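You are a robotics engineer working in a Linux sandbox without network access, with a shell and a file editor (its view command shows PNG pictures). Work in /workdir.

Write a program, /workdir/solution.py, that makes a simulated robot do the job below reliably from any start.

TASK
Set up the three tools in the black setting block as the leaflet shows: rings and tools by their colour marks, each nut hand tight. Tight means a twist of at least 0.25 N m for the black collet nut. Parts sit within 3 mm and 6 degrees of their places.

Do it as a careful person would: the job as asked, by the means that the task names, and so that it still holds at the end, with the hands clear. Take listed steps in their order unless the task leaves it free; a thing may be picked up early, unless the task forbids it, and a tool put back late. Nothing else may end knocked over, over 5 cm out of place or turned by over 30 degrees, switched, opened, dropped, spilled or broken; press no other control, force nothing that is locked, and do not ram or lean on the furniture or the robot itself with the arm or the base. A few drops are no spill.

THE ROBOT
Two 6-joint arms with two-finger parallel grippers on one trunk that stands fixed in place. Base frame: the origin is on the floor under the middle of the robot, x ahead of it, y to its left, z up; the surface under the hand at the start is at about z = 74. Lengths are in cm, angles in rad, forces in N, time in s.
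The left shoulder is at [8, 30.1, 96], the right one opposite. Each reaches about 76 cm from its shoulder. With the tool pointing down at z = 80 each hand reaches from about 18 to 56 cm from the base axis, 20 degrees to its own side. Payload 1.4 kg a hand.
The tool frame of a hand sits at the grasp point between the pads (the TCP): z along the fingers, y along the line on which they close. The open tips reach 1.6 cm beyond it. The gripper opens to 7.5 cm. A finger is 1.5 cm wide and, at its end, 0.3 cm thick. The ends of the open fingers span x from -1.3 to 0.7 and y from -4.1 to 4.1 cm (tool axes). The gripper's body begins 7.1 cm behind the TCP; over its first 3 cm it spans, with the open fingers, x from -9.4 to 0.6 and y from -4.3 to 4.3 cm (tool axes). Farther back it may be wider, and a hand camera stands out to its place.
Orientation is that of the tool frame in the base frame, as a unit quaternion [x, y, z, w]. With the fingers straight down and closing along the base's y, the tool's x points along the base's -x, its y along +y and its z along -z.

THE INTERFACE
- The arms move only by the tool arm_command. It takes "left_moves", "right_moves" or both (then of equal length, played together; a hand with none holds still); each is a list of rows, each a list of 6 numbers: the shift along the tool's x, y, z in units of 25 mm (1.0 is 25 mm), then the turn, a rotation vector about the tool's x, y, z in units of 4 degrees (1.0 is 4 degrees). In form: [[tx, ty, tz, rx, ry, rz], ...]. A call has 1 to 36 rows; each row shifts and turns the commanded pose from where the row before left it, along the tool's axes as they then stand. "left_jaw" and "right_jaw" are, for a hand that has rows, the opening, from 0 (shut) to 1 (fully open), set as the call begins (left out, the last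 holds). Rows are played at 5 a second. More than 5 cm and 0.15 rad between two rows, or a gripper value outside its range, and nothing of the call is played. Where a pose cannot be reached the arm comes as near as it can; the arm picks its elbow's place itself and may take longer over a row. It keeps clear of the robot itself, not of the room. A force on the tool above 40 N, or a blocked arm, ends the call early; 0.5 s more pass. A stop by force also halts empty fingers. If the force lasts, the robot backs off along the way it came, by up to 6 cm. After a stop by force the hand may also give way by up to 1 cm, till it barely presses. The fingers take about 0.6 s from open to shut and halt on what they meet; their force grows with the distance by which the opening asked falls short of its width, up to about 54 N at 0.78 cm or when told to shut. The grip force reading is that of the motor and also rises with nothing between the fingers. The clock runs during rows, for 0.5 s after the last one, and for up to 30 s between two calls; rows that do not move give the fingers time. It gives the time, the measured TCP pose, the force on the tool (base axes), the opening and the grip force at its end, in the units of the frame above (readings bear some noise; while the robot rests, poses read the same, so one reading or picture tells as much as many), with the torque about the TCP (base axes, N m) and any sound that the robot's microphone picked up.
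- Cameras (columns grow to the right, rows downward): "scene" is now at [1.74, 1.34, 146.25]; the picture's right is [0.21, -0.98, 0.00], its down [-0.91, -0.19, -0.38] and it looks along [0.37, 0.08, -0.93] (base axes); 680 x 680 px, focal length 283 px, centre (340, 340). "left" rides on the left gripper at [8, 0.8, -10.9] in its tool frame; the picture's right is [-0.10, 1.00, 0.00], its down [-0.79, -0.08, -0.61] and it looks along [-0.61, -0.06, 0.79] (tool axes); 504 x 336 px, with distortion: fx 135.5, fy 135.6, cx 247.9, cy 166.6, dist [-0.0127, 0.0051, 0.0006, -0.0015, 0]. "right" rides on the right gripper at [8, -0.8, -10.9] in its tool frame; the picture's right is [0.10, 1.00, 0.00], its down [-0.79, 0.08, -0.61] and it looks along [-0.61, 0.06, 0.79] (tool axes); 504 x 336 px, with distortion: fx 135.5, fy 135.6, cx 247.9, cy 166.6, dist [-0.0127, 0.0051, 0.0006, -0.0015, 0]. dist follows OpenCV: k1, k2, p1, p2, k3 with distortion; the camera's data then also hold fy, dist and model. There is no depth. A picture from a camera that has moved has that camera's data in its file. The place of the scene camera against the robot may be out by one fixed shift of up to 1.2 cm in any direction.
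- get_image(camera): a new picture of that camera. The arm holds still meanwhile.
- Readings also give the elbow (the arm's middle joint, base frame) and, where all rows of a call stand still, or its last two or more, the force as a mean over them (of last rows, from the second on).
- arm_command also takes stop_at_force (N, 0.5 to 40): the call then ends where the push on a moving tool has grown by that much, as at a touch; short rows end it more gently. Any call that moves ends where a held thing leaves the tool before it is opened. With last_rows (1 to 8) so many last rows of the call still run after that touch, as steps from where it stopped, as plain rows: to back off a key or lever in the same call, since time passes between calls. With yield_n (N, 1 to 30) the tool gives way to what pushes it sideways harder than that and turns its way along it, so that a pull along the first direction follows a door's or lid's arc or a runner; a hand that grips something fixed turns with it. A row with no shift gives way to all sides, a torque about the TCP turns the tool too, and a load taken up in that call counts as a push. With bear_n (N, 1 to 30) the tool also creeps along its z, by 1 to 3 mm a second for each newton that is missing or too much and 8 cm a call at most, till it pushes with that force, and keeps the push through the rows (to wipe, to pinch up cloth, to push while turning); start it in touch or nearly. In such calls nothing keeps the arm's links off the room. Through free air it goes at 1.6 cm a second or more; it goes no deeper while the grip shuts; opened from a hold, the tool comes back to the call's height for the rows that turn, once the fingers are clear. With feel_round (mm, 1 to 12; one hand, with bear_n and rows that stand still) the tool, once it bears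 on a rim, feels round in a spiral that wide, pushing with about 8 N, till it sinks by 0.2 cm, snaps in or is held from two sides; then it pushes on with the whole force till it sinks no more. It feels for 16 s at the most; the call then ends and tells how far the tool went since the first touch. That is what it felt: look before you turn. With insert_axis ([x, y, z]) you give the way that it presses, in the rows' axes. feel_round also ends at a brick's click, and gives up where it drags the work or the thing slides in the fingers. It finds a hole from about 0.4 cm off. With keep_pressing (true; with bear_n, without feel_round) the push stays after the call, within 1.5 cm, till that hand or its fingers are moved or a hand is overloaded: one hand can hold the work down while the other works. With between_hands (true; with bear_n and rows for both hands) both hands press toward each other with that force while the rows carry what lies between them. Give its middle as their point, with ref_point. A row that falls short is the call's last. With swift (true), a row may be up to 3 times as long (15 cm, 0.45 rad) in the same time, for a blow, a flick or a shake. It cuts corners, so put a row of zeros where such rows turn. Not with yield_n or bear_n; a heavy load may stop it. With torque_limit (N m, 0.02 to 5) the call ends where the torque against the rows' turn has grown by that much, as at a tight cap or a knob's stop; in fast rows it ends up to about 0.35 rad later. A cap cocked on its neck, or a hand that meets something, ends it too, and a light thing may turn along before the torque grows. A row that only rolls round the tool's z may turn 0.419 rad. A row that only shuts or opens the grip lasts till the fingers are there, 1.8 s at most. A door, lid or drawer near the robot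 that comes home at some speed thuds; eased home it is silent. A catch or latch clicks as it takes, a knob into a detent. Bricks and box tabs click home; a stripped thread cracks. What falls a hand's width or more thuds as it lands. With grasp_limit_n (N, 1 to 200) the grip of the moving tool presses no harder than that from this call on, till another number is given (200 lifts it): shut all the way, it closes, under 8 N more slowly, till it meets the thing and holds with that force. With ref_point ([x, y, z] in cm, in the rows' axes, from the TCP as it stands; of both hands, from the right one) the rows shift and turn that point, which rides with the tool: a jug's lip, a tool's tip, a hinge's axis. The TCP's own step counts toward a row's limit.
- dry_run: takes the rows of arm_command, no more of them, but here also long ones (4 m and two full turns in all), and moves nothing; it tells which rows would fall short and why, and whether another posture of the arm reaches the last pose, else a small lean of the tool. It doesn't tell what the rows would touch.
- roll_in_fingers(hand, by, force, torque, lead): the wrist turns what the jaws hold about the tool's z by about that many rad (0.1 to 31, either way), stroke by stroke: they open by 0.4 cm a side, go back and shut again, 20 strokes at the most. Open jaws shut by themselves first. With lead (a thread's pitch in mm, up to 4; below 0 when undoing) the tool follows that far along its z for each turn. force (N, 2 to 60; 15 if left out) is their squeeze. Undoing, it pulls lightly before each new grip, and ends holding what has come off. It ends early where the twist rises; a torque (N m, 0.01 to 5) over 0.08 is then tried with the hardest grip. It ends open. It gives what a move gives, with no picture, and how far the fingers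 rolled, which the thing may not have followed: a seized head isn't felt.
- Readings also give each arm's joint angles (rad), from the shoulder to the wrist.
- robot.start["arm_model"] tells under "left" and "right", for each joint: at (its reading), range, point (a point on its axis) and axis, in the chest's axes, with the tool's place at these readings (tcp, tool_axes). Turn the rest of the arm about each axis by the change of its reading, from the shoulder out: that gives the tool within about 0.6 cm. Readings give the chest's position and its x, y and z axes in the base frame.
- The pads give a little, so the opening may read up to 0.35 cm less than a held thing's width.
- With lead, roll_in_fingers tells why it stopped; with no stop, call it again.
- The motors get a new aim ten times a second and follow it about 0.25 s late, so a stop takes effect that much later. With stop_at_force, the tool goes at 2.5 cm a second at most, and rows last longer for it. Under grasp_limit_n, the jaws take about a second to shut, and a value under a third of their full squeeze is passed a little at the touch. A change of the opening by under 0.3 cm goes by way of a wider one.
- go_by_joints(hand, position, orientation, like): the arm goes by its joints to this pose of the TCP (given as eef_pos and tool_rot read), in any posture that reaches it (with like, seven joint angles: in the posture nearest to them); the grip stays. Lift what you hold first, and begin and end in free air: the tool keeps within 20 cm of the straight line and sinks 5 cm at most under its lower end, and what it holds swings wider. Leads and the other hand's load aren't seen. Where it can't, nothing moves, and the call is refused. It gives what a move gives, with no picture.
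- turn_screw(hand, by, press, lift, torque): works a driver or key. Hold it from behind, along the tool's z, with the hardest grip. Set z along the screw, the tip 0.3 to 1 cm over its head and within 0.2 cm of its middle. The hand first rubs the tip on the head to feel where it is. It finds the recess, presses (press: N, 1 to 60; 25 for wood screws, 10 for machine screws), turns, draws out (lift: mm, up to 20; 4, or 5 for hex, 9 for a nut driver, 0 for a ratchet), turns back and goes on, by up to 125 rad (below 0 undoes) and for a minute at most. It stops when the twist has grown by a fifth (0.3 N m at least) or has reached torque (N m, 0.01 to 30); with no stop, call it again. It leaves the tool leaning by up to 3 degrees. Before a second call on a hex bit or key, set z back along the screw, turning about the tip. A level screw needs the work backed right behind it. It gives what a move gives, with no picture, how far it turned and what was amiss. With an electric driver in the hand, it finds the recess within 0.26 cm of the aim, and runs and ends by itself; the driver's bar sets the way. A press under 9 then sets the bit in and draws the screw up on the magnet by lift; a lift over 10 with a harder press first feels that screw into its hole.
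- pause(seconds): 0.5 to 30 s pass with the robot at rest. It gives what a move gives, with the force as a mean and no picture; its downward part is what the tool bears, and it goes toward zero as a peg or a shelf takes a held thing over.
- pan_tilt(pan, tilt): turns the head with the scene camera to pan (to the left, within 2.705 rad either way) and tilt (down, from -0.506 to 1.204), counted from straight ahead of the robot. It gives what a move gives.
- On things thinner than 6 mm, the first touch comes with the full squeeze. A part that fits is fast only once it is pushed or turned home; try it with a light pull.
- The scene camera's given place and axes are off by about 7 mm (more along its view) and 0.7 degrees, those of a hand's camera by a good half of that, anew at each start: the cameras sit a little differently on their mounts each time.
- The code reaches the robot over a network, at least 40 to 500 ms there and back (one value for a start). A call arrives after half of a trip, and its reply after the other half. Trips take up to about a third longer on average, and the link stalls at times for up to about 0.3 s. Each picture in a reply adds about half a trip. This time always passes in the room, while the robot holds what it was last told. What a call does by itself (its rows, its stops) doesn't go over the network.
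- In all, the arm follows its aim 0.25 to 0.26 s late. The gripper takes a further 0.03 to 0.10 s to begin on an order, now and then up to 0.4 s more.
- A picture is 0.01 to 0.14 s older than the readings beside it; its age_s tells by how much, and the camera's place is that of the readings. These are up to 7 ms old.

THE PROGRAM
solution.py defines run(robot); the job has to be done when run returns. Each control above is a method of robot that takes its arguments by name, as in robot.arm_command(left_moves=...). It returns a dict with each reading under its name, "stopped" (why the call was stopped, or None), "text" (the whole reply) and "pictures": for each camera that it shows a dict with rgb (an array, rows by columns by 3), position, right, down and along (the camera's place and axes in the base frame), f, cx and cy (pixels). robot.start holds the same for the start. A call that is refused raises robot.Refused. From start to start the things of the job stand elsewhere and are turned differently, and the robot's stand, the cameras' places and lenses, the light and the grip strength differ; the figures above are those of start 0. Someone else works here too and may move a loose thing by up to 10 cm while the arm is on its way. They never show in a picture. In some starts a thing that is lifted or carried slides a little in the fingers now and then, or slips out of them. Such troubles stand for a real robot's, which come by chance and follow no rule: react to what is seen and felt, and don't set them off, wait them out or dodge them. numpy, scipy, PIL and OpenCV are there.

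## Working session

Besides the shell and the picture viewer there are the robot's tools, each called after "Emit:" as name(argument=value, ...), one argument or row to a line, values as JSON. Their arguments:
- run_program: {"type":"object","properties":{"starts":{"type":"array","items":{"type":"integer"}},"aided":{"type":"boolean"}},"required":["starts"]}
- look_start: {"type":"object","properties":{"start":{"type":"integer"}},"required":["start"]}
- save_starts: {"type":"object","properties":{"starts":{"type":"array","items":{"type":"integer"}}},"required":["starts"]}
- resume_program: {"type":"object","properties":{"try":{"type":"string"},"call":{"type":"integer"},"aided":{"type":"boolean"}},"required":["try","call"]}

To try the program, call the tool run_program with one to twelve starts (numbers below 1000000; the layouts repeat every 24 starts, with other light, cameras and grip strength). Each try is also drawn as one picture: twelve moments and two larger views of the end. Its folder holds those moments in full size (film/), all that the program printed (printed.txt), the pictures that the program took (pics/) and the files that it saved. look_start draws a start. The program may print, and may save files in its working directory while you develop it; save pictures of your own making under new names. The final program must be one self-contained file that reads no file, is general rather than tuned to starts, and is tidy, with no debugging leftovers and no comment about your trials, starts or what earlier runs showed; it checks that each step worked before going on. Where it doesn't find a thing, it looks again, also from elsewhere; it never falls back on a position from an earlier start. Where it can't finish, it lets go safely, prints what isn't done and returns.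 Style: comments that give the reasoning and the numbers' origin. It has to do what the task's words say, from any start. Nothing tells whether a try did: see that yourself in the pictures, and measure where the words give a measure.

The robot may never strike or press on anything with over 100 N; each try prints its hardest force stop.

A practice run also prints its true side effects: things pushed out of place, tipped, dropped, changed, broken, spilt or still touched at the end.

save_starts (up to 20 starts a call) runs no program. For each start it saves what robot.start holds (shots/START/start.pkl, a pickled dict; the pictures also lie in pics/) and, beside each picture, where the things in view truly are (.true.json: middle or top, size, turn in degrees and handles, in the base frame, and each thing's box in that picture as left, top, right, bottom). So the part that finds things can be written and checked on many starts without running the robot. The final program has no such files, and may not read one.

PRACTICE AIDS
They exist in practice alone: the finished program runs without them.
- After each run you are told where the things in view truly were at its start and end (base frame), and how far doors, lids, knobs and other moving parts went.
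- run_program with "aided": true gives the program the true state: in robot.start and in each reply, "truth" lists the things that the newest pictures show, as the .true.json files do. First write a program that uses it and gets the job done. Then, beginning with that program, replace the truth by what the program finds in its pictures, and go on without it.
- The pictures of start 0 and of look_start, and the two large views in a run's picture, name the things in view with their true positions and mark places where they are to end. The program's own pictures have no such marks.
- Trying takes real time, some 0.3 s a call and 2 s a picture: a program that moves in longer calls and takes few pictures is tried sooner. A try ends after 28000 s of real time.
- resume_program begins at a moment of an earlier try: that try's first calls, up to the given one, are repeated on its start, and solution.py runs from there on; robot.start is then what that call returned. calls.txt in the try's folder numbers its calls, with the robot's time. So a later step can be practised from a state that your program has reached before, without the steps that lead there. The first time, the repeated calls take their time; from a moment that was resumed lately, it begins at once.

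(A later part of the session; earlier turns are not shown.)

```bash
cd /workdir && cat src/g_rig.py src/f_plan.py
```

```text
# ---------------------------------------------------------------------------------------------
# Moving and looking

def hand_pose(hand, x, y, z, heading, lean):
    """A tool pose, given for the left hand in cm and degrees and mirrored for the right."""
    return pose(attitude(np.radians(heading) * SIDE[hand], np.radians(lean)), (x, y * SIDE[hand], z))


FACING_WALL, PARKED = (46, 48, 114, 25, 72), (38, 62, 112, 45, 60)
# Six views of its half of the bench for each hand, high enough to clear the tallest tool. The right hand takes
# each row of three in reverse, so that the hands stay 58 cm apart.
VIEWS = (((34, 52, 100, 30, 8), (32, 30, 100, 0, 8), (34, 10, 100, -30, 8)),
         ((52, 8, 100, -15, 27), (56, 30, 100, 0, 27), (52, 50, 100, 10, 27)))
PRELOAD = np.array([0.007, 0.012, 0.012, 0.012, 0.01, 0.01])           # rad; about the joints' play


class Rig:
    def __init__(self, robot):
        self.robot, self.reply = robot, robot.start
        self.arms = [Arm(hand, robot.start) for hand in HANDS]
        self.bench = None

    def play(self, routes, jaw=None, free=True, **options):
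        """Play routes of joint readings, keyed by arm. In free air the joints' friction is learnt anew.
        Any stop but one on a torque limit is trouble."""
        paths = {arm: arm.commands(route) for arm, route in routes.items()}
        length = max(map(len, paths.values()))
        for first in range(0, length, 36):
            for arm, path in paths.items():
                poses = np.array([arm.aim] + [path[min(k, len(path) - 1)] for k in range(first, min(first + 36, length))])
                steps, arm.aim = inv(poses[:-1]) @ poses[1:], poses[-1]
                options[arm.hand + "_moves"] = np.c_[steps[:, :3, 3] / 2.5, np.degrees(rotvec(steps[:, :3, :3])) / 4].tolist()
                if jaw is not None:
                    options[arm.hand + "_jaw"] = float(np.clip(jaw / OPEN, 0, 1))
            self.reply = self.robot.arm_command(**options)
            for arm in self.arms:
                arm.read(self.reply)
            stopped = self.reply["stopped"] or next((key for key in self.reply if "out of reach" in key), None)
            if stopped:                                                 # the command is now the measured pose
                for arm in routes:
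                    arm.aim, arm.wanted, arm.exerted = reading(self.reply, arm.hand), arm.q, np.zeros(3)
                if "torque_limit" in options and "torque" in stopped:
                    return
                raise Trouble(stopped)
        if free:
            for arm in routes:
                arm.feel_friction()

    def wait(self, arm, rows, **options):
        self.play({arm: [arm.wanted] * rows}, free=False, **options)

    def go(self, arm, *goals, step=1.5, **options):
        """Straight on through the goals (true poses), slowing down at the last."""
        poses = [arm.true(arm.wanted)]
        for T in goals:
            poses += between(poses[-1], T, step, 0.085)
        d = difference(poses[-2], poses[-1])
        self.play({arm: arm.route(poses[1:-1] + [nudged(poses[-1], d * share) for share in (0.35, 0.08, 0.0)])}, **options)

    def creep(self, arm, T, tolerance=np.inf):
        """Come to T with each joint arriving from the side from which it will go on downward. That way
        the friction acts alike each time, and the tool comes to rest within about 0.6 mm."""
        way = np.where(arm.joints(raised(T, -2)) < arm.joints(T), -1.0, 1.0)
        for _ in range(4):
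            q = arm.route([T])[0]
            self.play({arm: [q - share * way * PRELOAD for share in (1, 1, 0.9, 0.55, 0.25, 0.07, 0)]})
            if np.linalg.norm(difference(T, arm.true())[3:] * (1, 1, 0.5)) < tolerance:
                break

    def swing(self, *poses):
        """Both arms at once, high over the bench."""
        goals = {arm: drawn_in(arm, hand_pose(arm.hand, *T)) for arm, T in zip(self.arms, poses)}
        self.play({arm: paced(arm, [arm.wanted, q]) for arm, q in goals.items() if q is not None}, OPEN)

    def travel(self, arm, T, jaw=None):
        """To a pose by a clear way, with the other arm parked."""
        other = self.arms[arm is self.arms[0]]
        if np.linalg.norm(T[:3, 3] - hand_pose(arm.hand, *PARKED)[:3, 3]) > 1:
            self.park(other)
        balls = hand_balls(arm.hand, max(arm.opening, jaw or 0))
        if arm.part:
            skin = apply(arm.hold, arm.part.shape.skin[::len(arm.part.shape.skin) // 100 + 1])
            balls = np.vstack([balls, np.c_[skin, np.full(len(skin), 0.1)]])
        self.play({arm: find_way(arm, arm.route([T])[0], self.bench.space([arm.part]), balls)}, jaw)

    def park(self, arm):
        T = hand_pose(arm.hand, *PARKED)
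        if np.linalg.norm(arm.true()[:3, 3] - T[:3, 3]) > 5:
            self.travel(arm, T)

    def picture(self, camera):
        return Shot(self.robot.get_image(camera=camera)["pictures"][camera])

    def locate(self, shot, prior):
        """Fit a picture to the bench, leaving out what the parts hide. See `fit_camera`."""
        clear = shot.clear
        shot.hide(apply(part.T, part.shape.skin[::5]) for part in self.bench.parts)
        fit = fit_camera(shot, self.bench.outline(shot.C[:3, 3]), shot.C, prior)
        shot.clear = clear
        return fit

    def look(self, arm):
        """A picture by this hand's camera. The arm learns from it where it truly is."""
        shot = self.picture(arm.hand)
        shot.C, prior = arm.camera()
        shot.hide(apply(arm.true(), P) for P in hand_pieces(arm.opening))
        shot.balance()
        if arm.part:
            arm.part.T = arm.true() @ arm.hold
        x, covariance, share = self.locate(shot, prior)
        if share > 0.35:
            # The arm's own belief went into the fit; take it out again, or it would count twice.
            wide = np.linalg.inv(np.linalg.inv(covariance) - 0.96 * np.linalg.inv(prior))
            arm.learn(nudged(shot.C, wide @ np.linalg.solve(covariance, x)), wide)
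            shot.C = arm.camera()[0]
        return shot

    def begin(self):
        """Find the block, and measure how each hand's camera sits by the dark fingers against the plain wall."""
        self.swing(FACING_WALL, FACING_WALL)
        for arm in self.arms:
            shot = self.picture(arm.hand)
            shot.image /= np.median(shot.image)
            prior = np.diag([0.005] * 3 + [0.45] * 3) ** 2
            arm.mount = nudged(arm.mount, fit_camera(shot, hand_outline(arm.hand, arm.opening), arm.mount, prior)[0])
        self.robot.pan_tilt(pan=0.0, tilt=1.0)

    def survey(self, variant=0):
        """Look the whole bench over, from raised hands. Each variant moves the hands' views by a few cm."""
        scene = self.picture("scene")
        scene.balance()
        self.bench = self.bench or Bench(find_block(scene))
        scene.C = nudged(scene.C, self.locate(scene, np.diag([0.015] * 3 + [1.5] * 3) ** 2)[0])
        shots, shift = [scene], ((0, 0, 0, 0, 0), (5, -6, -2, -10, 8), (-2, 5, -2, 10, 0))[variant % 3]
        for row in VIEWS:
            for left, right in zip(row, row[::-1]):
                self.swing(np.add(left, shift), np.add(right, shift))
                shots += [self.look(arm) for arm in self.arms]
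        self.bench.take_in(shots)


# ---------------------------------------------------------------------------------------------
# Choosing grasps and ways

LEANS = np.radians(np.r_[0, 10, 18, 25, 30:66:3])
HEADINGS = np.radians(np.arange(-180, 180, 10))
CARRY_GAP = 2.2                               # cm; the tool strays by about 1 cm on the way


def strain(arm, T, rise, space, opening):
    """A cost for each tool pose, also to be reached from `rise` above. It grows near the joints' ends, with a
    bent wrist and near other things, and is infinite where the pose can't be had."""
    q = arm.joints(T)
    room = np.minimum(leeway(q), leeway(arm.joints(raised(T, rise))) + 0.03)
    gap = np.full(room.shape, -9.0)
    gap[room > 0.06] = space.gap(T[room > 0.06], hand_balls(arm.hand, opening))
    cost = (6 * np.maximum(0.35 - room, 0) + 4 * np.maximum(1.4 - gap, 0) ** 2
            + 0.5 * (q[..., 4] - np.pi / 2) ** 2 + 0.1 * q[..., 5] ** 2)
    return np.where(gap > -0.4, cost, np.inf)                          # the balls are oversize by that much


def spins(shape):
    """The turns about its axis that leave a part the same, in steps of HEADINGS."""
    return (0, len(HEADINGS) // 2) if shape is CHUCK else range(len(HEADINGS))


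def rise_over(shape, goal):
    """How high over its goal a part is brought before it is lowered."""
    return max(shape.gates[0] - shape.seat + 1.5, shape.hover) if goal[2, 3] > TABLE + 0.7 else shape.hover


class Move:
    """One carry of a part: with which arm and grasp, to which pose, and to which colour's place (None: the bench)."""

    def __init__(self, cost, part, arm, grasp, goal, place):
        self.cost, self.part, self.arm, self.grasp, self.goal, self.place = cost, part, arm, grasp, goal, place


class Planner:
    """Rates the ways of taking one part from pose to pose, in the room that the other things leave."""

    STOPOVER = 5.0                            # the cost of setting the part down and taking it anew

    def __init__(self, bench, arms, part):
        self.bench, self.arms, self.part, self.shape = bench, arms, part, part.shape
        self.grasps = self.shape.grasp(HEADINGS, LEANS[:, None])
        self.spaces = {}
        self.from_here = self.taking(part.T, part.place)

    def space(self, place):
        if place not in self.spaces:
            self.spaces[place] = self.bench.space([self.part] + (self.bench.stack(place) if place else []))
        return self.spaces[place]

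    def table(self, T, space, rise):
        """The strain of each arm, lean and heading, with the part at T."""
        return np.array([strain(arm, T @ self.grasps, rise, space, self.shape.opening) for arm in self.arms])

    def taking(self, T, place):
        """At a lean of some 20 degrees the camera has both the part and the block in view."""
        return self.table(T, self.space(place), self.shape.hover) + (LEANS[:, None] - 0.35) ** 2

    def putting(self, T, place):
        """The strain at the best of the spins that the goal allows."""
        table = self.table(T, self.space(place), rise_over(self.shape, T))
        return np.min([np.roll(table, k, axis=-1) for k in spins(self.shape)], axis=0)

    def move(self, costs, goal, place):
        arm, lean, heading = np.unravel_index(np.argmin(costs), costs.shape)
        return Move(costs.min(), self.part, self.arms[arm], self.grasps[lean, heading], goal, place)

    def stopovers(self):
        """Where the part can wait for another grasp: on a free patch of the bench, or, a tool, in an empty chuck."""
        if self.shape.step == "tool":
            yield from ((self.bench.seat(self.shape, colour), colour) for colour in COLOURS
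                        if any(part.shape is NUT for part in self.bench.stack(colour)[-1:]))
            if self.shape.slim:
                return
        ahead = GRID[..., 0] - self.bench.origin[0]
        free = self.space(None).away[..., 0] * (ahead > -20) * (ahead < 0)
        for _ in range(8):
            at = np.unravel_index(np.argmax(np.minimum(free, 7) - 0.06 * abs(GRID[..., 1])), free.shape)
            if free[at] > self.shape.radius + 2:
                turns = (0, np.pi / 3, -np.pi / 3) if self.shape is CHUCK else (0,)
                yield from ((pose(about(2, turn), GRID[at] + TABLE * EZ), None) for turn in turns)
            free = free * (np.linalg.norm(GRID - GRID[at], axis=-1) > 6)

    def detour(self, colour):
        """The best move to a stopover on the way to this colour's place."""
        last = self.putting(self.bench.seat(self.shape, colour), colour)
        moves = [self.move(self.from_here + self.putting(T, place) + (self.taking(T, place) + last).min() + self.STOPOVER,
                           T, place) for T, place in self.stopovers() if place != colour]
        return min(moves, key=lambda move: move.cost, default=self.move(last + np.inf, None, None))

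    def toward(self, colour):
        """The next move toward this colour's place."""
        seat = self.bench.seat(self.shape, colour)
        direct = self.move(self.from_here + self.putting(seat, colour), seat, colour)
        return direct if direct.cost < self.STOPOVER + 1 else min(direct, self.detour(colour), key=lambda move: move.cost)

    def walled_in(self):
        """Whether the chucks, once set up, will be in the way of taking this part."""
        later = self.table(self.part.T, self.bench.space([self.part], built=True), self.shape.hover)
        return later.min() > self.from_here.min() + 3


def next_move(bench, arms, step):
    """The move to make next in this step of the leaflet, or None when the step is done."""
    todo = [colour for colour in COLOURS if not bench.has(step, colour)]
    if not todo:
        return None
    if step == "chuck" and len(todo) == 3:    # what stands behind the block is fetched while it still can be
        for part in sorted(bench.parts, key=lambda part: part.shape is CHUCK):
            planner = Planner(bench, arms, part) if part.T[0, 3] > bench.origin[0] else None
            if planner and planner.walled_in():
                moves = map(planner.toward, todo) if part.shape is CHUCK else [planner.detour(part.shape.colour or "yellow")]
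                move = min(moves, key=lambda move: move.cost)
                if np.isfinite(move.cost):
                    return move
    planners = [Planner(bench, arms, part) for part in bench.parts if part.shape.step == step and not part.done]
    moves = {(i, j): planner.toward(colour) for i, planner in enumerate(planners)
             for j, colour in enumerate(todo)
             if planner.shape.colour in (None, colour) and all(part.done for part in bench.stack(colour))}
    costs = np.full((len(planners), len(todo)), 999.0)
    for pair, move in moves.items():
        costs[pair] = min(move.cost, 99)
    shared_out = [moves[pair] for pair in zip(*linear_sum_assignment(costs)) if costs[pair] < 99]
    if not shared_out:
        raise Trouble("no %s in sight and reach for the %s place" % (step, todo[0]))
    # A tool that has to wait in another's chuck goes first, and on from there at once.
    return min(shared_out, key=lambda move: move.cost - 50 * any(
        place not in (None, move.part.shape.colour or place) for place in (move.place, move.part.place)))


def paced(arm, vias):
    """Rows of readings through the vias: at most 3.2 cm and 0.1 rad a row, with corners and ends rounded off."""
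    rows = [vias[0]] * 5
    for a, b in zip(vias, vias[1:]):
        T = arm.roughly(np.linspace(a, b, 9))
        way = np.linalg.norm(np.diff(T[:, :3, 3], axis=0), axis=1).max()
        turn = np.linalg.norm(rotvec(T[1:, :3, :3] @ T[:-1, :3, :3].swapaxes(1, 2)), axis=1).max()
        rows += list(np.linspace(a, b, int(np.ceil(max(8 * way / 3.2, 8 * turn / 0.1, np.abs(b - a).max() / 0.13))) + 1)[1:])
    rows = np.array(rows + [vias[-1]] * 4)
    return sum(weight * rows[k:len(rows) - 4 + k] for k, weight in enumerate((0.1, 0.25, 0.3, 0.25, 0.1)))[1:]


def drawn_in(arm, T, inward=0.0, room=0.1):
    """The posture for a pose that is drawn toward the shoulder by `inward`, or further till it leaves the
    joints that much room. None where that can't be had."""
    toward = (SHOULDER[arm.hand] - T[:3, 3]) * (1, 1, 0)
    options = arm.joints(shifted(T, np.outer(inward + np.arange(0, 14, 1.0), toward / np.linalg.norm(toward))))
    good = leeway(options) > room
    return options[np.argmax(good)] if good.any() else None


def lifted(arm, q, height, inward):
    """The posture with the tool brought up to this height and drawn in; q itself where that can't be had."""
    T = arm.roughly(q)
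    higher = drawn_in(arm, raised(T, max(height - T[2, 3], 0)), inward, min(0.1, leeway(q) - 0.01))
    return q if higher is None else higher


def find_way(arm, goal, space, balls):
    """The lowest way from the arm's posture to the goal posture that keeps clear. Near its ends, where things
    may be closer anyway, the clearance only has to grow."""
    start, best = arm.wanted, (-np.inf, None)
    lowest = min(arm.roughly(start)[2, 3], arm.roughly(goal)[2, 3])
    for inward in (0, 7, 15):
        for height in np.arange(lowest, max(112, lowest + 1), 2.5):
            rows = paced(arm, [start, lifted(arm, start, height, inward), lifted(arm, goal, height, inward), goal])
            ends = np.vstack([start, rows])
            T = arm.roughly(np.linspace(ends[:-1], ends[1:], 3, axis=1).reshape(-1, 6))
            gap, P = space.gap(T, balls), T[:, :3, 3]
            wanted = np.minimum(CARRY_GAP, np.minimum(*(gap[k] - 0.4 + 0.25 * np.linalg.norm(P - P[k], axis=1) for k in (0, -1))))
            if (gap >= wanted).all():
                return rows
            best = max(best, ((gap - wanted).min(), rows), key=lambda way: way[0])
    if best[0] < -1.0:
        raise Trouble("no clear way for the %s arm" % arm.hand)
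    return best[1]


def best_stroke(arms, foot, space, leans):
    """The arm, the lean, and the first and last heading with which a nut can be turned furthest at a time."""
    strokes = []
    for arm in arms:
        grips = shifted(NUT.grasp(HEADINGS, leans[:, None]), foot)
        for lean, costs in zip(leans, strain(arm, grips, 0.5, space, NUT.opening)):
            for k in range(len(HEADINGS)):
                n = int(np.cumprod(costs[k:k + 19] < 2.6).sum())
                if n > 3:
                    strokes.append((n - 2 * costs[k:k + n].mean(), arm, lean, HEADINGS[k + n - 1], HEADINGS[k]))
    if not strokes:
        raise Trouble("no arm can turn the nut")
    return max(strokes, key=lambda stroke: stroke[0])[1:]
```

```bash
cd /workdir && cat src/d_parts.py src/e_bench.py
```

```text
# ---------------------------------------------------------------------------------------------
# The parts

MATERIALS = ("mirror", "grey", "dark", "gold") + COLOURS + ("wood",)
NOTHING = -1


def materials(shot):
    """How much each pixel looks like each material, 0 to 1. The bounds lie between the values that the
    surfaces show in balanced pictures: wood has a redness of 0.2 and a blueness of -0.28, steel 0.07 and -0.03.
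    Upright steel mirrors the bench and has no look of its own."""
    def ramp(x, none, full):
        return np.clip((x - none) / (full - none), 0, 1)

    if shot.materials is None:
        rgb = np.log(shot.image + 0.06)
        light, red, blue = rgb.mean(axis=-1), rgb[..., 0] - rgb[..., 1], rgb[..., 2] - rgb[..., 1]
        warm = ramp(abs(red - 0.23), 0.3, 0.15)
        shot.materials = np.stack([
            np.zeros_like(light),
            ramp(abs(blue), 0.22, 0.09) * ramp(abs(red - 0.07), 0.25, 0.12) * ramp(light, -1.0, -0.5),
            ramp(light, -0.3, -1.0) * ramp(abs(red - 0.12), 0.45, 0.3) * ramp(abs(blue + 0.15), 0.55, 0.35),
            ramp(blue, -0.35, -0.6) * warm,
            ramp(red, 0.35, 0.7) * ramp(blue, -0.7, -0.4),
            ramp(blue, -0.45, -0.8) * warm,
            ramp(red, 0.0, -0.35) * ramp(blue, 0.0, -0.2),
            ramp(abs(blue + 0.3), 0.17, 0.09) * ramp(abs(red - 0.2), 0.12, 0.06) * ramp(light, -1.1, -0.7)], axis=-1)
    return shot.materials


class Shape:
    """A turned part. Its profile runs from the foot up the outside and down the bore, as (radius,
    height, material up to the next corner); it was measured in close pictures. `tip` is how far above
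    the foot the fingertips end, `seat` the foot's height over the bench in its place, and `gates`
    the heights at which it may catch on the way there. `lying` is the foot's height and the axis' tilt when it has toppled."""

    FINE = 0.025

    def __init__(self, name, step, profile, width, tip, seat, gates, lying, sure,
                 weight=0.5, squeeze=40, colour=None, flats=np.inf):
        self.name, self.step, self.colour, self.flats, self.sure = name, step, colour, flats, sure
        self.width, self.tip, self.seat, self.gates, self.lying = width, tip, seat, gates, lying
        self.weight, self.squeeze = weight, squeeze
        self.corners = np.array([corner[:2] for corner in profile])
        self.material = np.array([MATERIALS.index(corner[2]) for corner in profile] + [NOTHING])
        self.radius, self.height = self.corners.max(axis=0)
        self.opening = width + 2.0
        self.slim = self.height > 6 * width                             # these stand only in the tool stand
        self.hover = max(self.height - tip + 1.5, 3.5)                  # from this far up the fingers clear its top
        self.sides = list(zip(self.corners, np.roll(self.corners, -1, axis=0)))
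        # The section as a picture: each cell inside holds the number of the nearest side.
        grid = np.stack(np.meshgrid(np.arange(0, self.radius + 0.1, self.FINE),
                                    np.arange(0, self.height + 0.1, self.FINE)), axis=-1)
        inside = cv2.fillPoly(np.zeros(grid.shape[:2], np.uint8), [np.round(self.corners / self.FINE).astype(np.int32)], 1)
        away = [np.linalg.norm(a + np.clip((grid - a) @ (b - a) / np.sum((b - a) ** 2), 0.02, 0.98)[..., None] * (b - a)
                               - grid, axis=-1) + 9 * (a[0] == b[0] == 0) for a, b in self.sides]
        self.section = np.where(inside, np.argmin(away, axis=0), NOTHING)
        self.skin = np.vstack([self.circle(*(a + (b - a) * share), 0.35) for a, b in self.sides
                               for share in np.linspace(0, 1, int(np.linalg.norm(b - a) / 0.5) + 1, endpoint=False)])

    def grasp(self, heading, lean):
        """The tool's pose in the part's axes. The part's axis crosses the pads 0.7 cm from their ends, or
        1.1 cm where the part is tall enough."""
        R, pad = attitude(heading, lean), np.array([-0.1, 0, 0.9 if self.height < 5 else 0.5])
        corners = np.array([(x, 0, z) for z, back, _ in FINGER[:3] for x in (0.6, -back)]) - pad
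        return pose(R, np.multiply.outer(self.tip - (R[..., 2, :] @ corners.T).min(axis=-1), EZ) - R @ pad)

    def circle(self, r, z, spacing):
        P = r * ring_of(int(2 * np.pi * r / spacing) + 1) + z * EZ
        P[:, 1] = np.clip(P[:, 1], -self.flats, self.flats)
        return P

    def side_at(self, P):
        """The side nearest to each point that lies inside the part."""
        rows, columns = self.section.shape
        r = np.minimum(np.hypot(P[..., 0], P[..., 1]) / self.FINE + 0.5, columns - 1).astype(int)
        z = np.clip(P[..., 2] / self.FINE + 0.5, -1, rows - 1)
        side, across = np.where(z < 0, NOTHING, self.section[z.astype(int), r]), np.abs(P[..., 1]) - self.flats
        return np.where(across > 0, NOTHING, np.where(across > -0.06, np.minimum(side, 0), side))   # flats are as side 0

    def first_hit(self, eye, P):
        """Follow the rays from the eye through the points: the side that each meets, and how far past its point."""
        ray = (P - eye) / np.linalg.norm(P - eye, axis=1, keepdims=True)
        reach = np.hypot(self.radius, self.height / 2)
        depth = ((self.height / 2 * EZ - P) * ray).sum(axis=1)[:, None] + np.arange(-reach, reach, 0.06)
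        sides = self.side_at((P[:, None] + depth[..., None] * ray[:, None]).astype(np.float32))
        rows, first = np.arange(len(P)), np.argmax(sides != NOTHING, axis=1)
        return sides[rows, first], np.where(sides[rows, first] == NOTHING, np.inf, depth[rows, first])

    def outline(self, T, shot):
        """The rims and limbs that the picture shows of the part at pose T, with the materials on their two sides."""
        eye, points, along = apply(inv(T), shot.C[:3, 3]), [], []
        for (r0, z0), (r1, z1) in self.sides:
            if r0 > 0.45:
                P = self.circle(r0, z0, 0.3)
                points.append(P)
                along.append(np.roll(P, -1, axis=0) - np.roll(P, 1, axis=0))
            cosine = (r0 + (r1 - r0) * (eye[2] - z0) / (z1 - z0)) / np.hypot(*eye[:2]) if z1 - z0 > 0.45 else 2.0
            for turn in (1, -1) * bool(abs(cosine) < 1):
                u = about(2, np.arctan2(eye[1], eye[0]) + turn * np.arccos(cosine))[:, 0]
                if max(r0, r1) * abs(u[1]) < self.flats:
                    share = np.arange(0.15, z1 - z0 - 0.1, 0.25) / (z1 - z0)
                    points.append(np.outer(r0 + (r1 - r0) * share, u) + np.outer(z0 + (z1 - z0) * share, EZ))
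                    along.append(np.tile((r1 - r0) * u + (z1 - z0) * EZ, (len(share), 1)))
        P, along = np.vstack(points), np.vstack(along)
        along /= np.linalg.norm(along, axis=1, keepdims=True)
        out = np.cross(along, P - eye)
        out /= np.linalg.norm(out, axis=1, keepdims=True)
        (a, depth_a), (b, depth_b) = self.first_hit(eye, P - 0.1 * out), self.first_hit(eye, P + 0.1 * out)
        swap = (depth_b < depth_a) & ((a == NOTHING) | (self.material[b] != 0)) | (self.material[a] == 0) & (b != NOTHING)
        a, b, out[swap] = np.where(swap, b, a), np.where(swap, a, b), -out[swap]
        ok = (self.material[a] != self.material[b]) & (np.minimum(depth_a, depth_b) > -0.7)
        ok &= shot.sees(apply(T, P))
        outline = Outline()
        outline.add(P[ok], along[ok], out[ok], (0, 0, 0))
        return outline.placed(T), np.maximum(self.material[np.c_[a, b][ok]], 0)


def tool(name, colour, head, width, lying):
    shank = [(0, 0, "mirror"), (0.58, 0, "mirror"), (0.58, 4.05, colour)]
    return Shape(name, "tool", shank + head, width, 5.5, 8.4, (12.3, 11.8), lying, 0.27, colour=colour)


SHAPES = [
    Shape("collet chuck", "chuck",
          [(0, 0, "mirror"), (2.2, 0, "mirror"), (2.3, 3.2, "mirror"), (3.12, 3.2, "mirror"), (3.15, 5.75, "grey"),
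           (2.0, 5.8, "mirror"), (2.0, 8.1, "grey"), (1.57, 8.1, "grey"), (1.55, 9.75, "grey"), (1.22, 9.78, "dark"),
           (0.9, 7.4, "dark"), (0, 7.4, "dark")], 4.0, 6.05, 1.0, (4.0,), (2.65, 90), 0.16, 6.6, 200, flats=2.65),
    Shape("spring collet", "collet",
          [(0.55, 0, "mirror"), (0.9, 0, "mirror"), (1.25, 2.5, "mirror"), (1.2, 3.1, "grey"), (1.05, 3.4, "grey"),
           (0.58, 3.35, "dark")], 2.5, 2.05, 8.4, (10.8,), (0.85, 82), 0.38),
    Shape("collet nut", "nut",
          [(1.6, 0, "dark"), (2.1, 0, "dark"), (2.1, 1.8, "dark"), (1.95, 1.85, "dark"), (1.87, 2.3, "dark"),
           (0.9, 2.3, "dark"), (0.9, 1.8, "dark"), (1.6, 1.8, "dark")], 4.2, 0.45, 10.75, (11.8,), (2.1, 90), 0.31, 1.0),
    tool("twist drill", "red", [(0.58, 5.55, "gold"), (0.48, 11.1, "gold"), (0, 11.4, "gold")], 1.2, (0.58, 90)),
    tool("countersink", "yellow", [(0.58, 5.7, "dark"), (1.2, 6.1, "dark"), (1.25, 7.2, "dark"), (0, 8.5, "dark")],
         2.5, (0.55, 83)),
    tool("edge finder", "green", [(0.58, 5.65, "dark"), (0.85, 5.7, "dark"), (0.85, 8.6, "dark"), (0.2, 8.8, "mirror"),
                                  (0.2, 10.4, "mirror"), (0.4, 10.8, "mirror"), (0, 11.2, "mirror")], 1.7, (0.55, 87)),
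] + [Shape(c + " ring", "ring", [(2.1, 0, c), (2.65, 0, c), (2.6, 1.36, c), (2.12, 1.4, c)],
           5.3, 0.2, 6.8, (10.8, 9.1), (2.65, 90), 0.33, 0.1, 25, c) for c in COLOURS]
CHUCK, COLLET, NUT = SHAPES[:3]
STEPS = ("chuck", "ring", "collet", "nut", "tool")                       # the leaflet's order


def evidence(shape, T, shots, nudges=np.zeros((1, 6))):
    """For each small move of the part about its middle: how well the two sides of its outline show the
    materials that they should (-1 to 1). Also the weight of what is in view."""
    middle, total, weight = apply(T, shape.height / 2 * EZ), np.zeros(len(nudges)), 0.0
    for shot in shots:
        sharpness = shot.focal[0] / np.linalg.norm(middle - shot.C[:3, 3])          # px per cm
        if sharpness < 2.5:
            continue
        outline, sides = shape.outline(T, shot)
        outline, sides = outline.keep(sides[:, 0] > 0), sides[sides[:, 0] > 0]
        if not len(sides):
            continue
        across = max(1.1, 0.16 * sharpness) * outline.drawn(shot)[1][:, None]
        uv = shot.project(outline.P[:, None] + nudges[:, 3:] + np.cross(nudges[:, :3], (outline.P - middle)[:, None]))
        step = sample(materials(shot), uv - across) - sample(materials(shot), uv + across)
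        rows = np.arange(len(sides))
        g = (step[rows, :, sides[:, 0]] - step[rows, :, sides[:, 1]]) / (1 + (sides[:, 1:] > 0))
        total, weight = total + min(sharpness, 8) * g.sum(axis=0), weight + min(sharpness, 8) * len(g)
    return total / max(weight, 60.0), weight


def moved(shape, T, x):
    """The pose after a turn x[:3] about the part's middle and a shift x[3:]."""
    half = pose(p=shape.height / 2 * EZ)
    return nudged(T @ half, x) @ inv(half)


def search(shape, T, shots, spread, rounds=(1.0, 0.35)):
    """The best of poses drawn round T, in narrowing rounds. The columns of `spread` are the ways the pose may be off."""
    draws = np.random.default_rng(1).uniform(-1.7, 1.7, (300, spread.shape[1]))
    draws[0] = 0
    for scale in rounds:
        nudges = scale * draws @ spread.T
        scores = evidence(shape, T, shots, nudges)[0]
        T = moved(shape, T, nudges[np.argmax(scores)])
    return T, scores.max()


def fit_part(shape, T, shots, spread, reaches=(3, 2, 2)):
    """Fit the outline to the pictures' edges. Returns the pose and the share of the points that lie on an edge."""
    x, information, share = np.zeros(spread.shape[1]), np.eye(spread.shape[1]), 0.0
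    for reach in reaches:
        at, seen, count = moved(shape, T, spread @ x), [], 0
        for shot in shots:
            outline = shape.outline(at, shot)[0]
            if len(outline.P):
                index, found, normal = outline.match(shot, shot.C, reach)
                seen.append((shot, apply(inv(at), outline.P[index]), found, normal))
                count += len(outline.P)
        if count < 10:
            return T, 0.0
        x, _, r = robust_fit(lambda v: np.concatenate([
            ((shot.project(apply(moved(shape, T, spread @ v), P)) - found) * normal).sum(axis=1)
            for shot, P, found, normal in seen]), x, np.zeros(len(x)), information, reach / 3, sigma=1.5)
        share = (np.abs(r) < 1.0).sum() / count
    return moved(shape, T, spread @ x), share


def freedom(**ways):
    """A `spread` from named ways in the base frame: turns rx, ry, rz (rad) and shifts x, y, z (cm)."""
    return np.array([size * np.eye(6)[("rx", "ry", "rz", "x", "y", "z").index(way)] for way, size in ways.items()]).T


def settled(shape, T, shots, doubt):
    """A resting part's pose, fitted from a guess that is off by about `doubt` (cm), and the evidence for it."""
    upright = abs(T[2, 2]) > 0.9
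    ways = dict(x=doubt, y=doubt) if upright else dict(x=doubt, y=doubt, rz=0.3 * doubt)
    T, score = search(shape, T, shots, freedom(**ways))
    if score > 0.7 * shape.sure:
        if shape is CHUCK and upright:
            turns = spun(T, np.radians(np.arange(-90, 90, 10)))
            T, ways["rz"] = max(turns, key=lambda U: evidence(shape, U, shots)[0][0]), 0.3
        T = fit_part(shape, T, shots, 0.6 * freedom(**ways))[0]
        score = max(score, evidence(shape, T, shots)[0][0])
    return T, score


def centred(hold):
    """A pose in tool axes as the closed pads leave it: the part's axis lies midway between them."""
    axis = hold[:3, 2] * (1, 0, 1)
    return pose(rot(np.cross(hold[:3, 2], axis / np.linalg.norm(axis))) @ hold[:3, :3], hold[:3, 3] * (1, 0, 1))


def in_hand(shape, T, hold, shot):
    """A held part's pose in tool axes, and the evidence for it. One picture can't tell lower from nearer, but
    between the pads a part only slides the way its weight pulls, or swings about them."""
    def ways(slide, swing):
        pivot = np.r_[T[:3, 1], np.cross(T[:3, 1], apply(T @ hold, shape.height / 2 * EZ) - apply(T, 0.8 * EZ))]
        return np.array([np.r_[0, 0, 0, 0.04 * np.cross(EZ, T[:3, 1])], np.r_[0, 0, 0, slide * EZ], swing * pivot]).T

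    fits = [fit_part(shape, T @ hold, [shot], ways(0.2, 0.015)),
            fit_part(shape, search(shape, T @ hold, [shot], ways(0.6, 0.17), (1.0, 0.5, 0.2))[0], [shot], ways(0.2, 0.1))]
    scores = [evidence(shape, U, [shot])[0][0] + share for U, share in fits]
    best = int(scores[1] > scores[0] + 0.2)                             # a swing has to show clearly
    return inv(T) @ fits[best][0], scores[best]


# ---------------------------------------------------------------------------------------------
# What stands on the bench

class Part:
    def __init__(self, shape, T):
        self.shape, self.T = shape, T
        self.place = None                     # the colour of the place where it sits
        self.turned, self.tight = 0.0, False  # of a nut

    @property
    def done(self):
        return self.place is not None and self.shape.colour in (None, self.place)


class Volume:
    """What the pictures show at each point of the space over the bench: the mean look of each material, and
    whether any of them sees bare wood through the point."""

    X, Y, Z, STEP = np.arange(21.0, 88.0, 0.5), np.arange(-72.0, 72.0, 0.5), np.arange(0.5, 12.0, 1.0), 0.5

    def __init__(self, shots):
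        self.shots = shots
        P = np.stack(np.meshgrid(self.X, self.Y, TABLE + self.Z, indexing="ij"), axis=-1).astype(np.float32)
        total, count = np.zeros(P.shape[:3] + (len(MATERIALS),), np.float32), np.zeros(P.shape[:3], np.float32)
        bare = np.zeros(P.shape[:3], np.float32)
        for shot in shots:
            sharpness = shot.focal[0] / np.linalg.norm(P - shot.C[:3, 3], axis=-1)
            near = (sharpness > 2.3) & ((P - shot.C[:3, 3]) @ shot.C[:3, 2] > 1.0)
            uv = shot.project(P[near])
            weight, look = shot.open_at(uv) * sharpness[near], sample(materials(shot), uv)
            total[near] += weight[:, None] * look
            count[near] += weight
            bare[near] = np.maximum(bare[near], look[:, -1] * (weight > 0))
        self.look = np.ascontiguousarray((total / np.maximum(count, 1.0)[..., None]).transpose(3, 2, 0, 1))
        self.covered = (count[..., 0] > 0) & ((bare[..., 0] < 0.5) | (self.look[-1, 0] < 0.2))

    def response(self, shape, rest):
        """For each place on the bench, how much more the part's surfaces show there than round about."""
        P = shape.skin[np.abs(shape.first_hit(apply(inv(rest), (-25, 0, TABLE + 60)), shape.skin)[1]) < 0.15]
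        material = shape.material[shape.side_at(P)]
        P = apply(rest, P)
        total, kinds = 0.0, set(material[material > 0])
        for kind in kinds:
            level = np.clip(P[material == kind, 2] - TABLE, 0, len(self.Z) - 1).astype(int)
            cell = np.round(P[material == kind, :2] / self.STEP).astype(int) + 16
            for z in set(level):
                kernel = np.zeros((33, 33), np.float32)
                np.add.at(kernel, tuple(cell[level == z].T), 1 / len(level) / len(kinds))
                total = total + cv2.filter2D(self.look[kind, z], -1, kernel)
        return total - cv2.GaussianBlur(total, (0, 0), 4.0)

    def proposals(self, shape, rests):
        """Poses at which the part may rest in one of these ways, the likeliest first."""
        responses = np.array([self.response(shape, rest) for rest in rests])
        best = responses.max(axis=0)
        peaks = np.argwhere((best == cv2.dilate(best, np.ones((7, 7)))) & (best > 0.03))
        return [shifted(rests[np.argmax(responses[:, i, j])], (self.X[i], self.Y[j], 0))
                for i, j in sorted(peaks, key=lambda peak: -best[tuple(peak)])]

    def nearest(self, point):
        """The five pictures that show this point best."""
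        return sorted((shot for shot in self.shots if shot.sees(point[None])[0]),
                      key=lambda shot: np.linalg.norm(point - shot.C[:3, 3]) / shot.focal[0])[:5]


def rests(shape, upright):
    """Poses over the origin in which the part can rest on the bench."""
    if upright:
        return [pose(p=(TABLE + 0.5 * shape.slim) * EZ)]                # the tool stand's holes have a floor
    height, tilt = shape.lying
    turned = attitude(np.radians(np.arange(0, 360, 22.5)), np.radians(180 - tilt))
    return [pose(R, (TABLE + height) * EZ - shape.height / 2 * R[:, 2] * (1, 1, 0)) for R in turned]


CELL, CORNER = 0.4, np.array([10.0, -85.0])
GRID = np.mgrid[CORNER[0]:95:CELL, CORNER[1]:85:CELL, 0:1][..., 0].transpose(1, 2, 0)


def cells(P):
    index = np.clip(np.round((P[..., :2] - CORNER) / CELL), 0, np.subtract(GRID.shape[:2], 1)).astype(int)
    return index[..., 0], index[..., 1]


class Space:
    """Distances from what stands on the bench, given its heights: one plan view for each level."""

    LEVELS = np.r_[0:7:0.5, 7:21:1.0, 21:28:2.0].astype(np.float32)

    def __init__(self, height):
        self.away = CELL * np.dstack([cv2.distanceTransform(np.uint8(height <= low), cv2.DIST_L2, 5).clip(0, 99)
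                                      for low in self.LEVELS[:-1]])

    def gap(self, T, balls):
        """The least clearance of these balls at each tool pose. Fingers may come 1 cm nearer to the bare bench."""
        P = apply(T, balls[:, :3]).astype(np.float32)
        z = P[..., 2] - TABLE
        squares = self.away[cells(P)] ** 2 + np.maximum(z[..., None] - self.LEVELS[1:], 0) ** 2
        return (np.minimum(np.sqrt(squares.min(axis=-1)), z + (balls[:, 3] < 0.9)) - balls[:, 3]).min(axis=-1)


class Bench:
    def __init__(self, origin):
        self.origin, self.parts = origin, []
        self.fixed, self.clutter = None, None

    def seat(self, shape, colour):
        """A part's pose in its place. The chuck's flats face the lugs, which stand ahead of and behind the bore."""
        return pose(about(2, np.pi / 2), self.origin + (0, BORE_Y[colour], shape.seat))

    def stack(self, colour):
        return sorted((part for part in self.parts if part.place == colour), key=lambda part: STEPS.index(part.shape.step))

    def has(self, step, colour):
        return any(part.shape.step == step and part.done for part in self.stack(colour))

    def outline(self, eye):
        return bench_outline(self.origin, eye, [colour for colour in COLOURS if not self.stack(colour)])

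    def furniture(self, shots):
        """Heights of the block, the leaflet, and the leaflets of the work places on either side."""
        def sheet(depth):
            return np.clip(depth * 26.5 / 14.6 + 0.5, 0, 26.5)

        leaflet = slide(leaflet_outline(), shots, self.origin + (11, 0, 0), (7, 12), np.radians(np.arange(-7.5, 8, 2.5)))
        x, y, _ = np.moveaxis(GRID - self.origin, -1, 0)
        depth, across, _ = np.moveaxis(apply(inv(leaflet), GRID), -1, 0)
        block, lugs = (abs(x) < 4.1) & (abs(y) < 14.5), (abs(x) > 2.4) & (abs((y + 5) % 10 - 5) < 1.9)
        return np.max([1.5 * ((abs(x) < 4.9) & (abs(y) < 16.5)), block * (4.0 + 1.4 * lugs),
                       sheet(depth) * (abs(across) < 21.2) * (depth < 19.5), sheet(x - 12) * (abs(y) > 54)], axis=0)

    def heights(self, parts):
        height = np.zeros(GRID.shape[:2], np.float32)
        for part in parts:
            P = apply(part.T, part.shape.skin)
            np.maximum.at(height, cells(P), P[:, 2] - TABLE)
        return cv2.morphologyEx(height, cv2.MORPH_CLOSE, np.ones((3, 3)))

    def space(self, without=(), built=False):
        """The room without these parts; `built`: as it will be once the chucks have their nuts on."""
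        parts = [part for part in self.parts if part not in without]
        parts += [Part(shape, self.seat(shape, colour)) for shape in (CHUCK, NUT) for colour in COLOURS if built]
        return Space(np.max([self.fixed, self.clutter, self.heights(parts)], axis=0))

    def find(self, volume, shape, count, upright):
        """Add up to `count` parts of one shape: the proposals in free places whose outlines fit best."""
        taken, found = cv2.dilate(np.maximum(self.fixed, self.heights(self.parts)), np.ones((3, 3))) > 0, []
        for T in volume.proposals(shape, rests(shape, upright)):
            middle = apply(T, shape.height / 2 * EZ)
            if taken[cells(middle)] or not -24.5 < middle[0] - self.origin[0] < 33:
                continue
            found.append(settled(shape, T, volume.nearest(middle), 0.45))
            sure = sum(score > 1.15 * shape.sure for _, score in found)
            if len(found) >= (3 + 2 * count if sure >= count else 30):
                break
        chosen = []
        for T, score in sorted(found, key=lambda fit: -fit[1]):
            if score > shape.sure and all(np.linalg.norm(T[:2, 3] - part.T[:2, 3]) > 1.8 * shape.radius for part in chosen):
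                chosen.append(Part(shape, T))
        self.parts += chosen[:count]

    def lacking(self, shape):
        return (1 if shape.colour else 3) - sum(part.shape is shape for part in self.parts)

    def take_in(self, shots):
        """Find all loose parts anew, and whatever else lies about."""
        if self.fixed is None:
            self.fixed = self.furniture(shots[::2])
        volume = Volume(shots)
        self.parts = [part for part in self.parts if part.place]
        for upright in (True, False):
            for shape in sorted(SHAPES, key=lambda shape: -shape.height * shape.radius):
                if self.lacking(shape):
                    self.find(volume, shape, self.lacking(shape), upright)
        # Whatever else hides the wood is clutter. Between the tapes the tool stand, 3 cm high, is the
        # tallest; the neighbouring work places have parts of up to 6.2 cm.
        at = (GRID[..., :2] - (volume.X[0], volume.Y[0]))[..., ::-1] / volume.STEP
        covered = cv2.remap(np.uint8(volume.covered), at.astype(np.float32), None, cv2.INTER_NEAREST) > 0
        known = np.maximum(self.fixed, self.heights(part for part in self.parts if part.shape.step != "tool"))
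        x, y, _ = np.moveaxis(GRID - self.origin, -1, 0)
        covered &= (cv2.dilate(known, np.ones((5, 5))) == 0) & (abs(abs(y) - 41) > 1.5) & (x > -23)
        self.clutter = cv2.morphologyEx(np.uint8(covered), cv2.MORPH_OPEN, np.ones((2, 2))) * np.where(abs(y) < 41, 3.0, 6.5)
```

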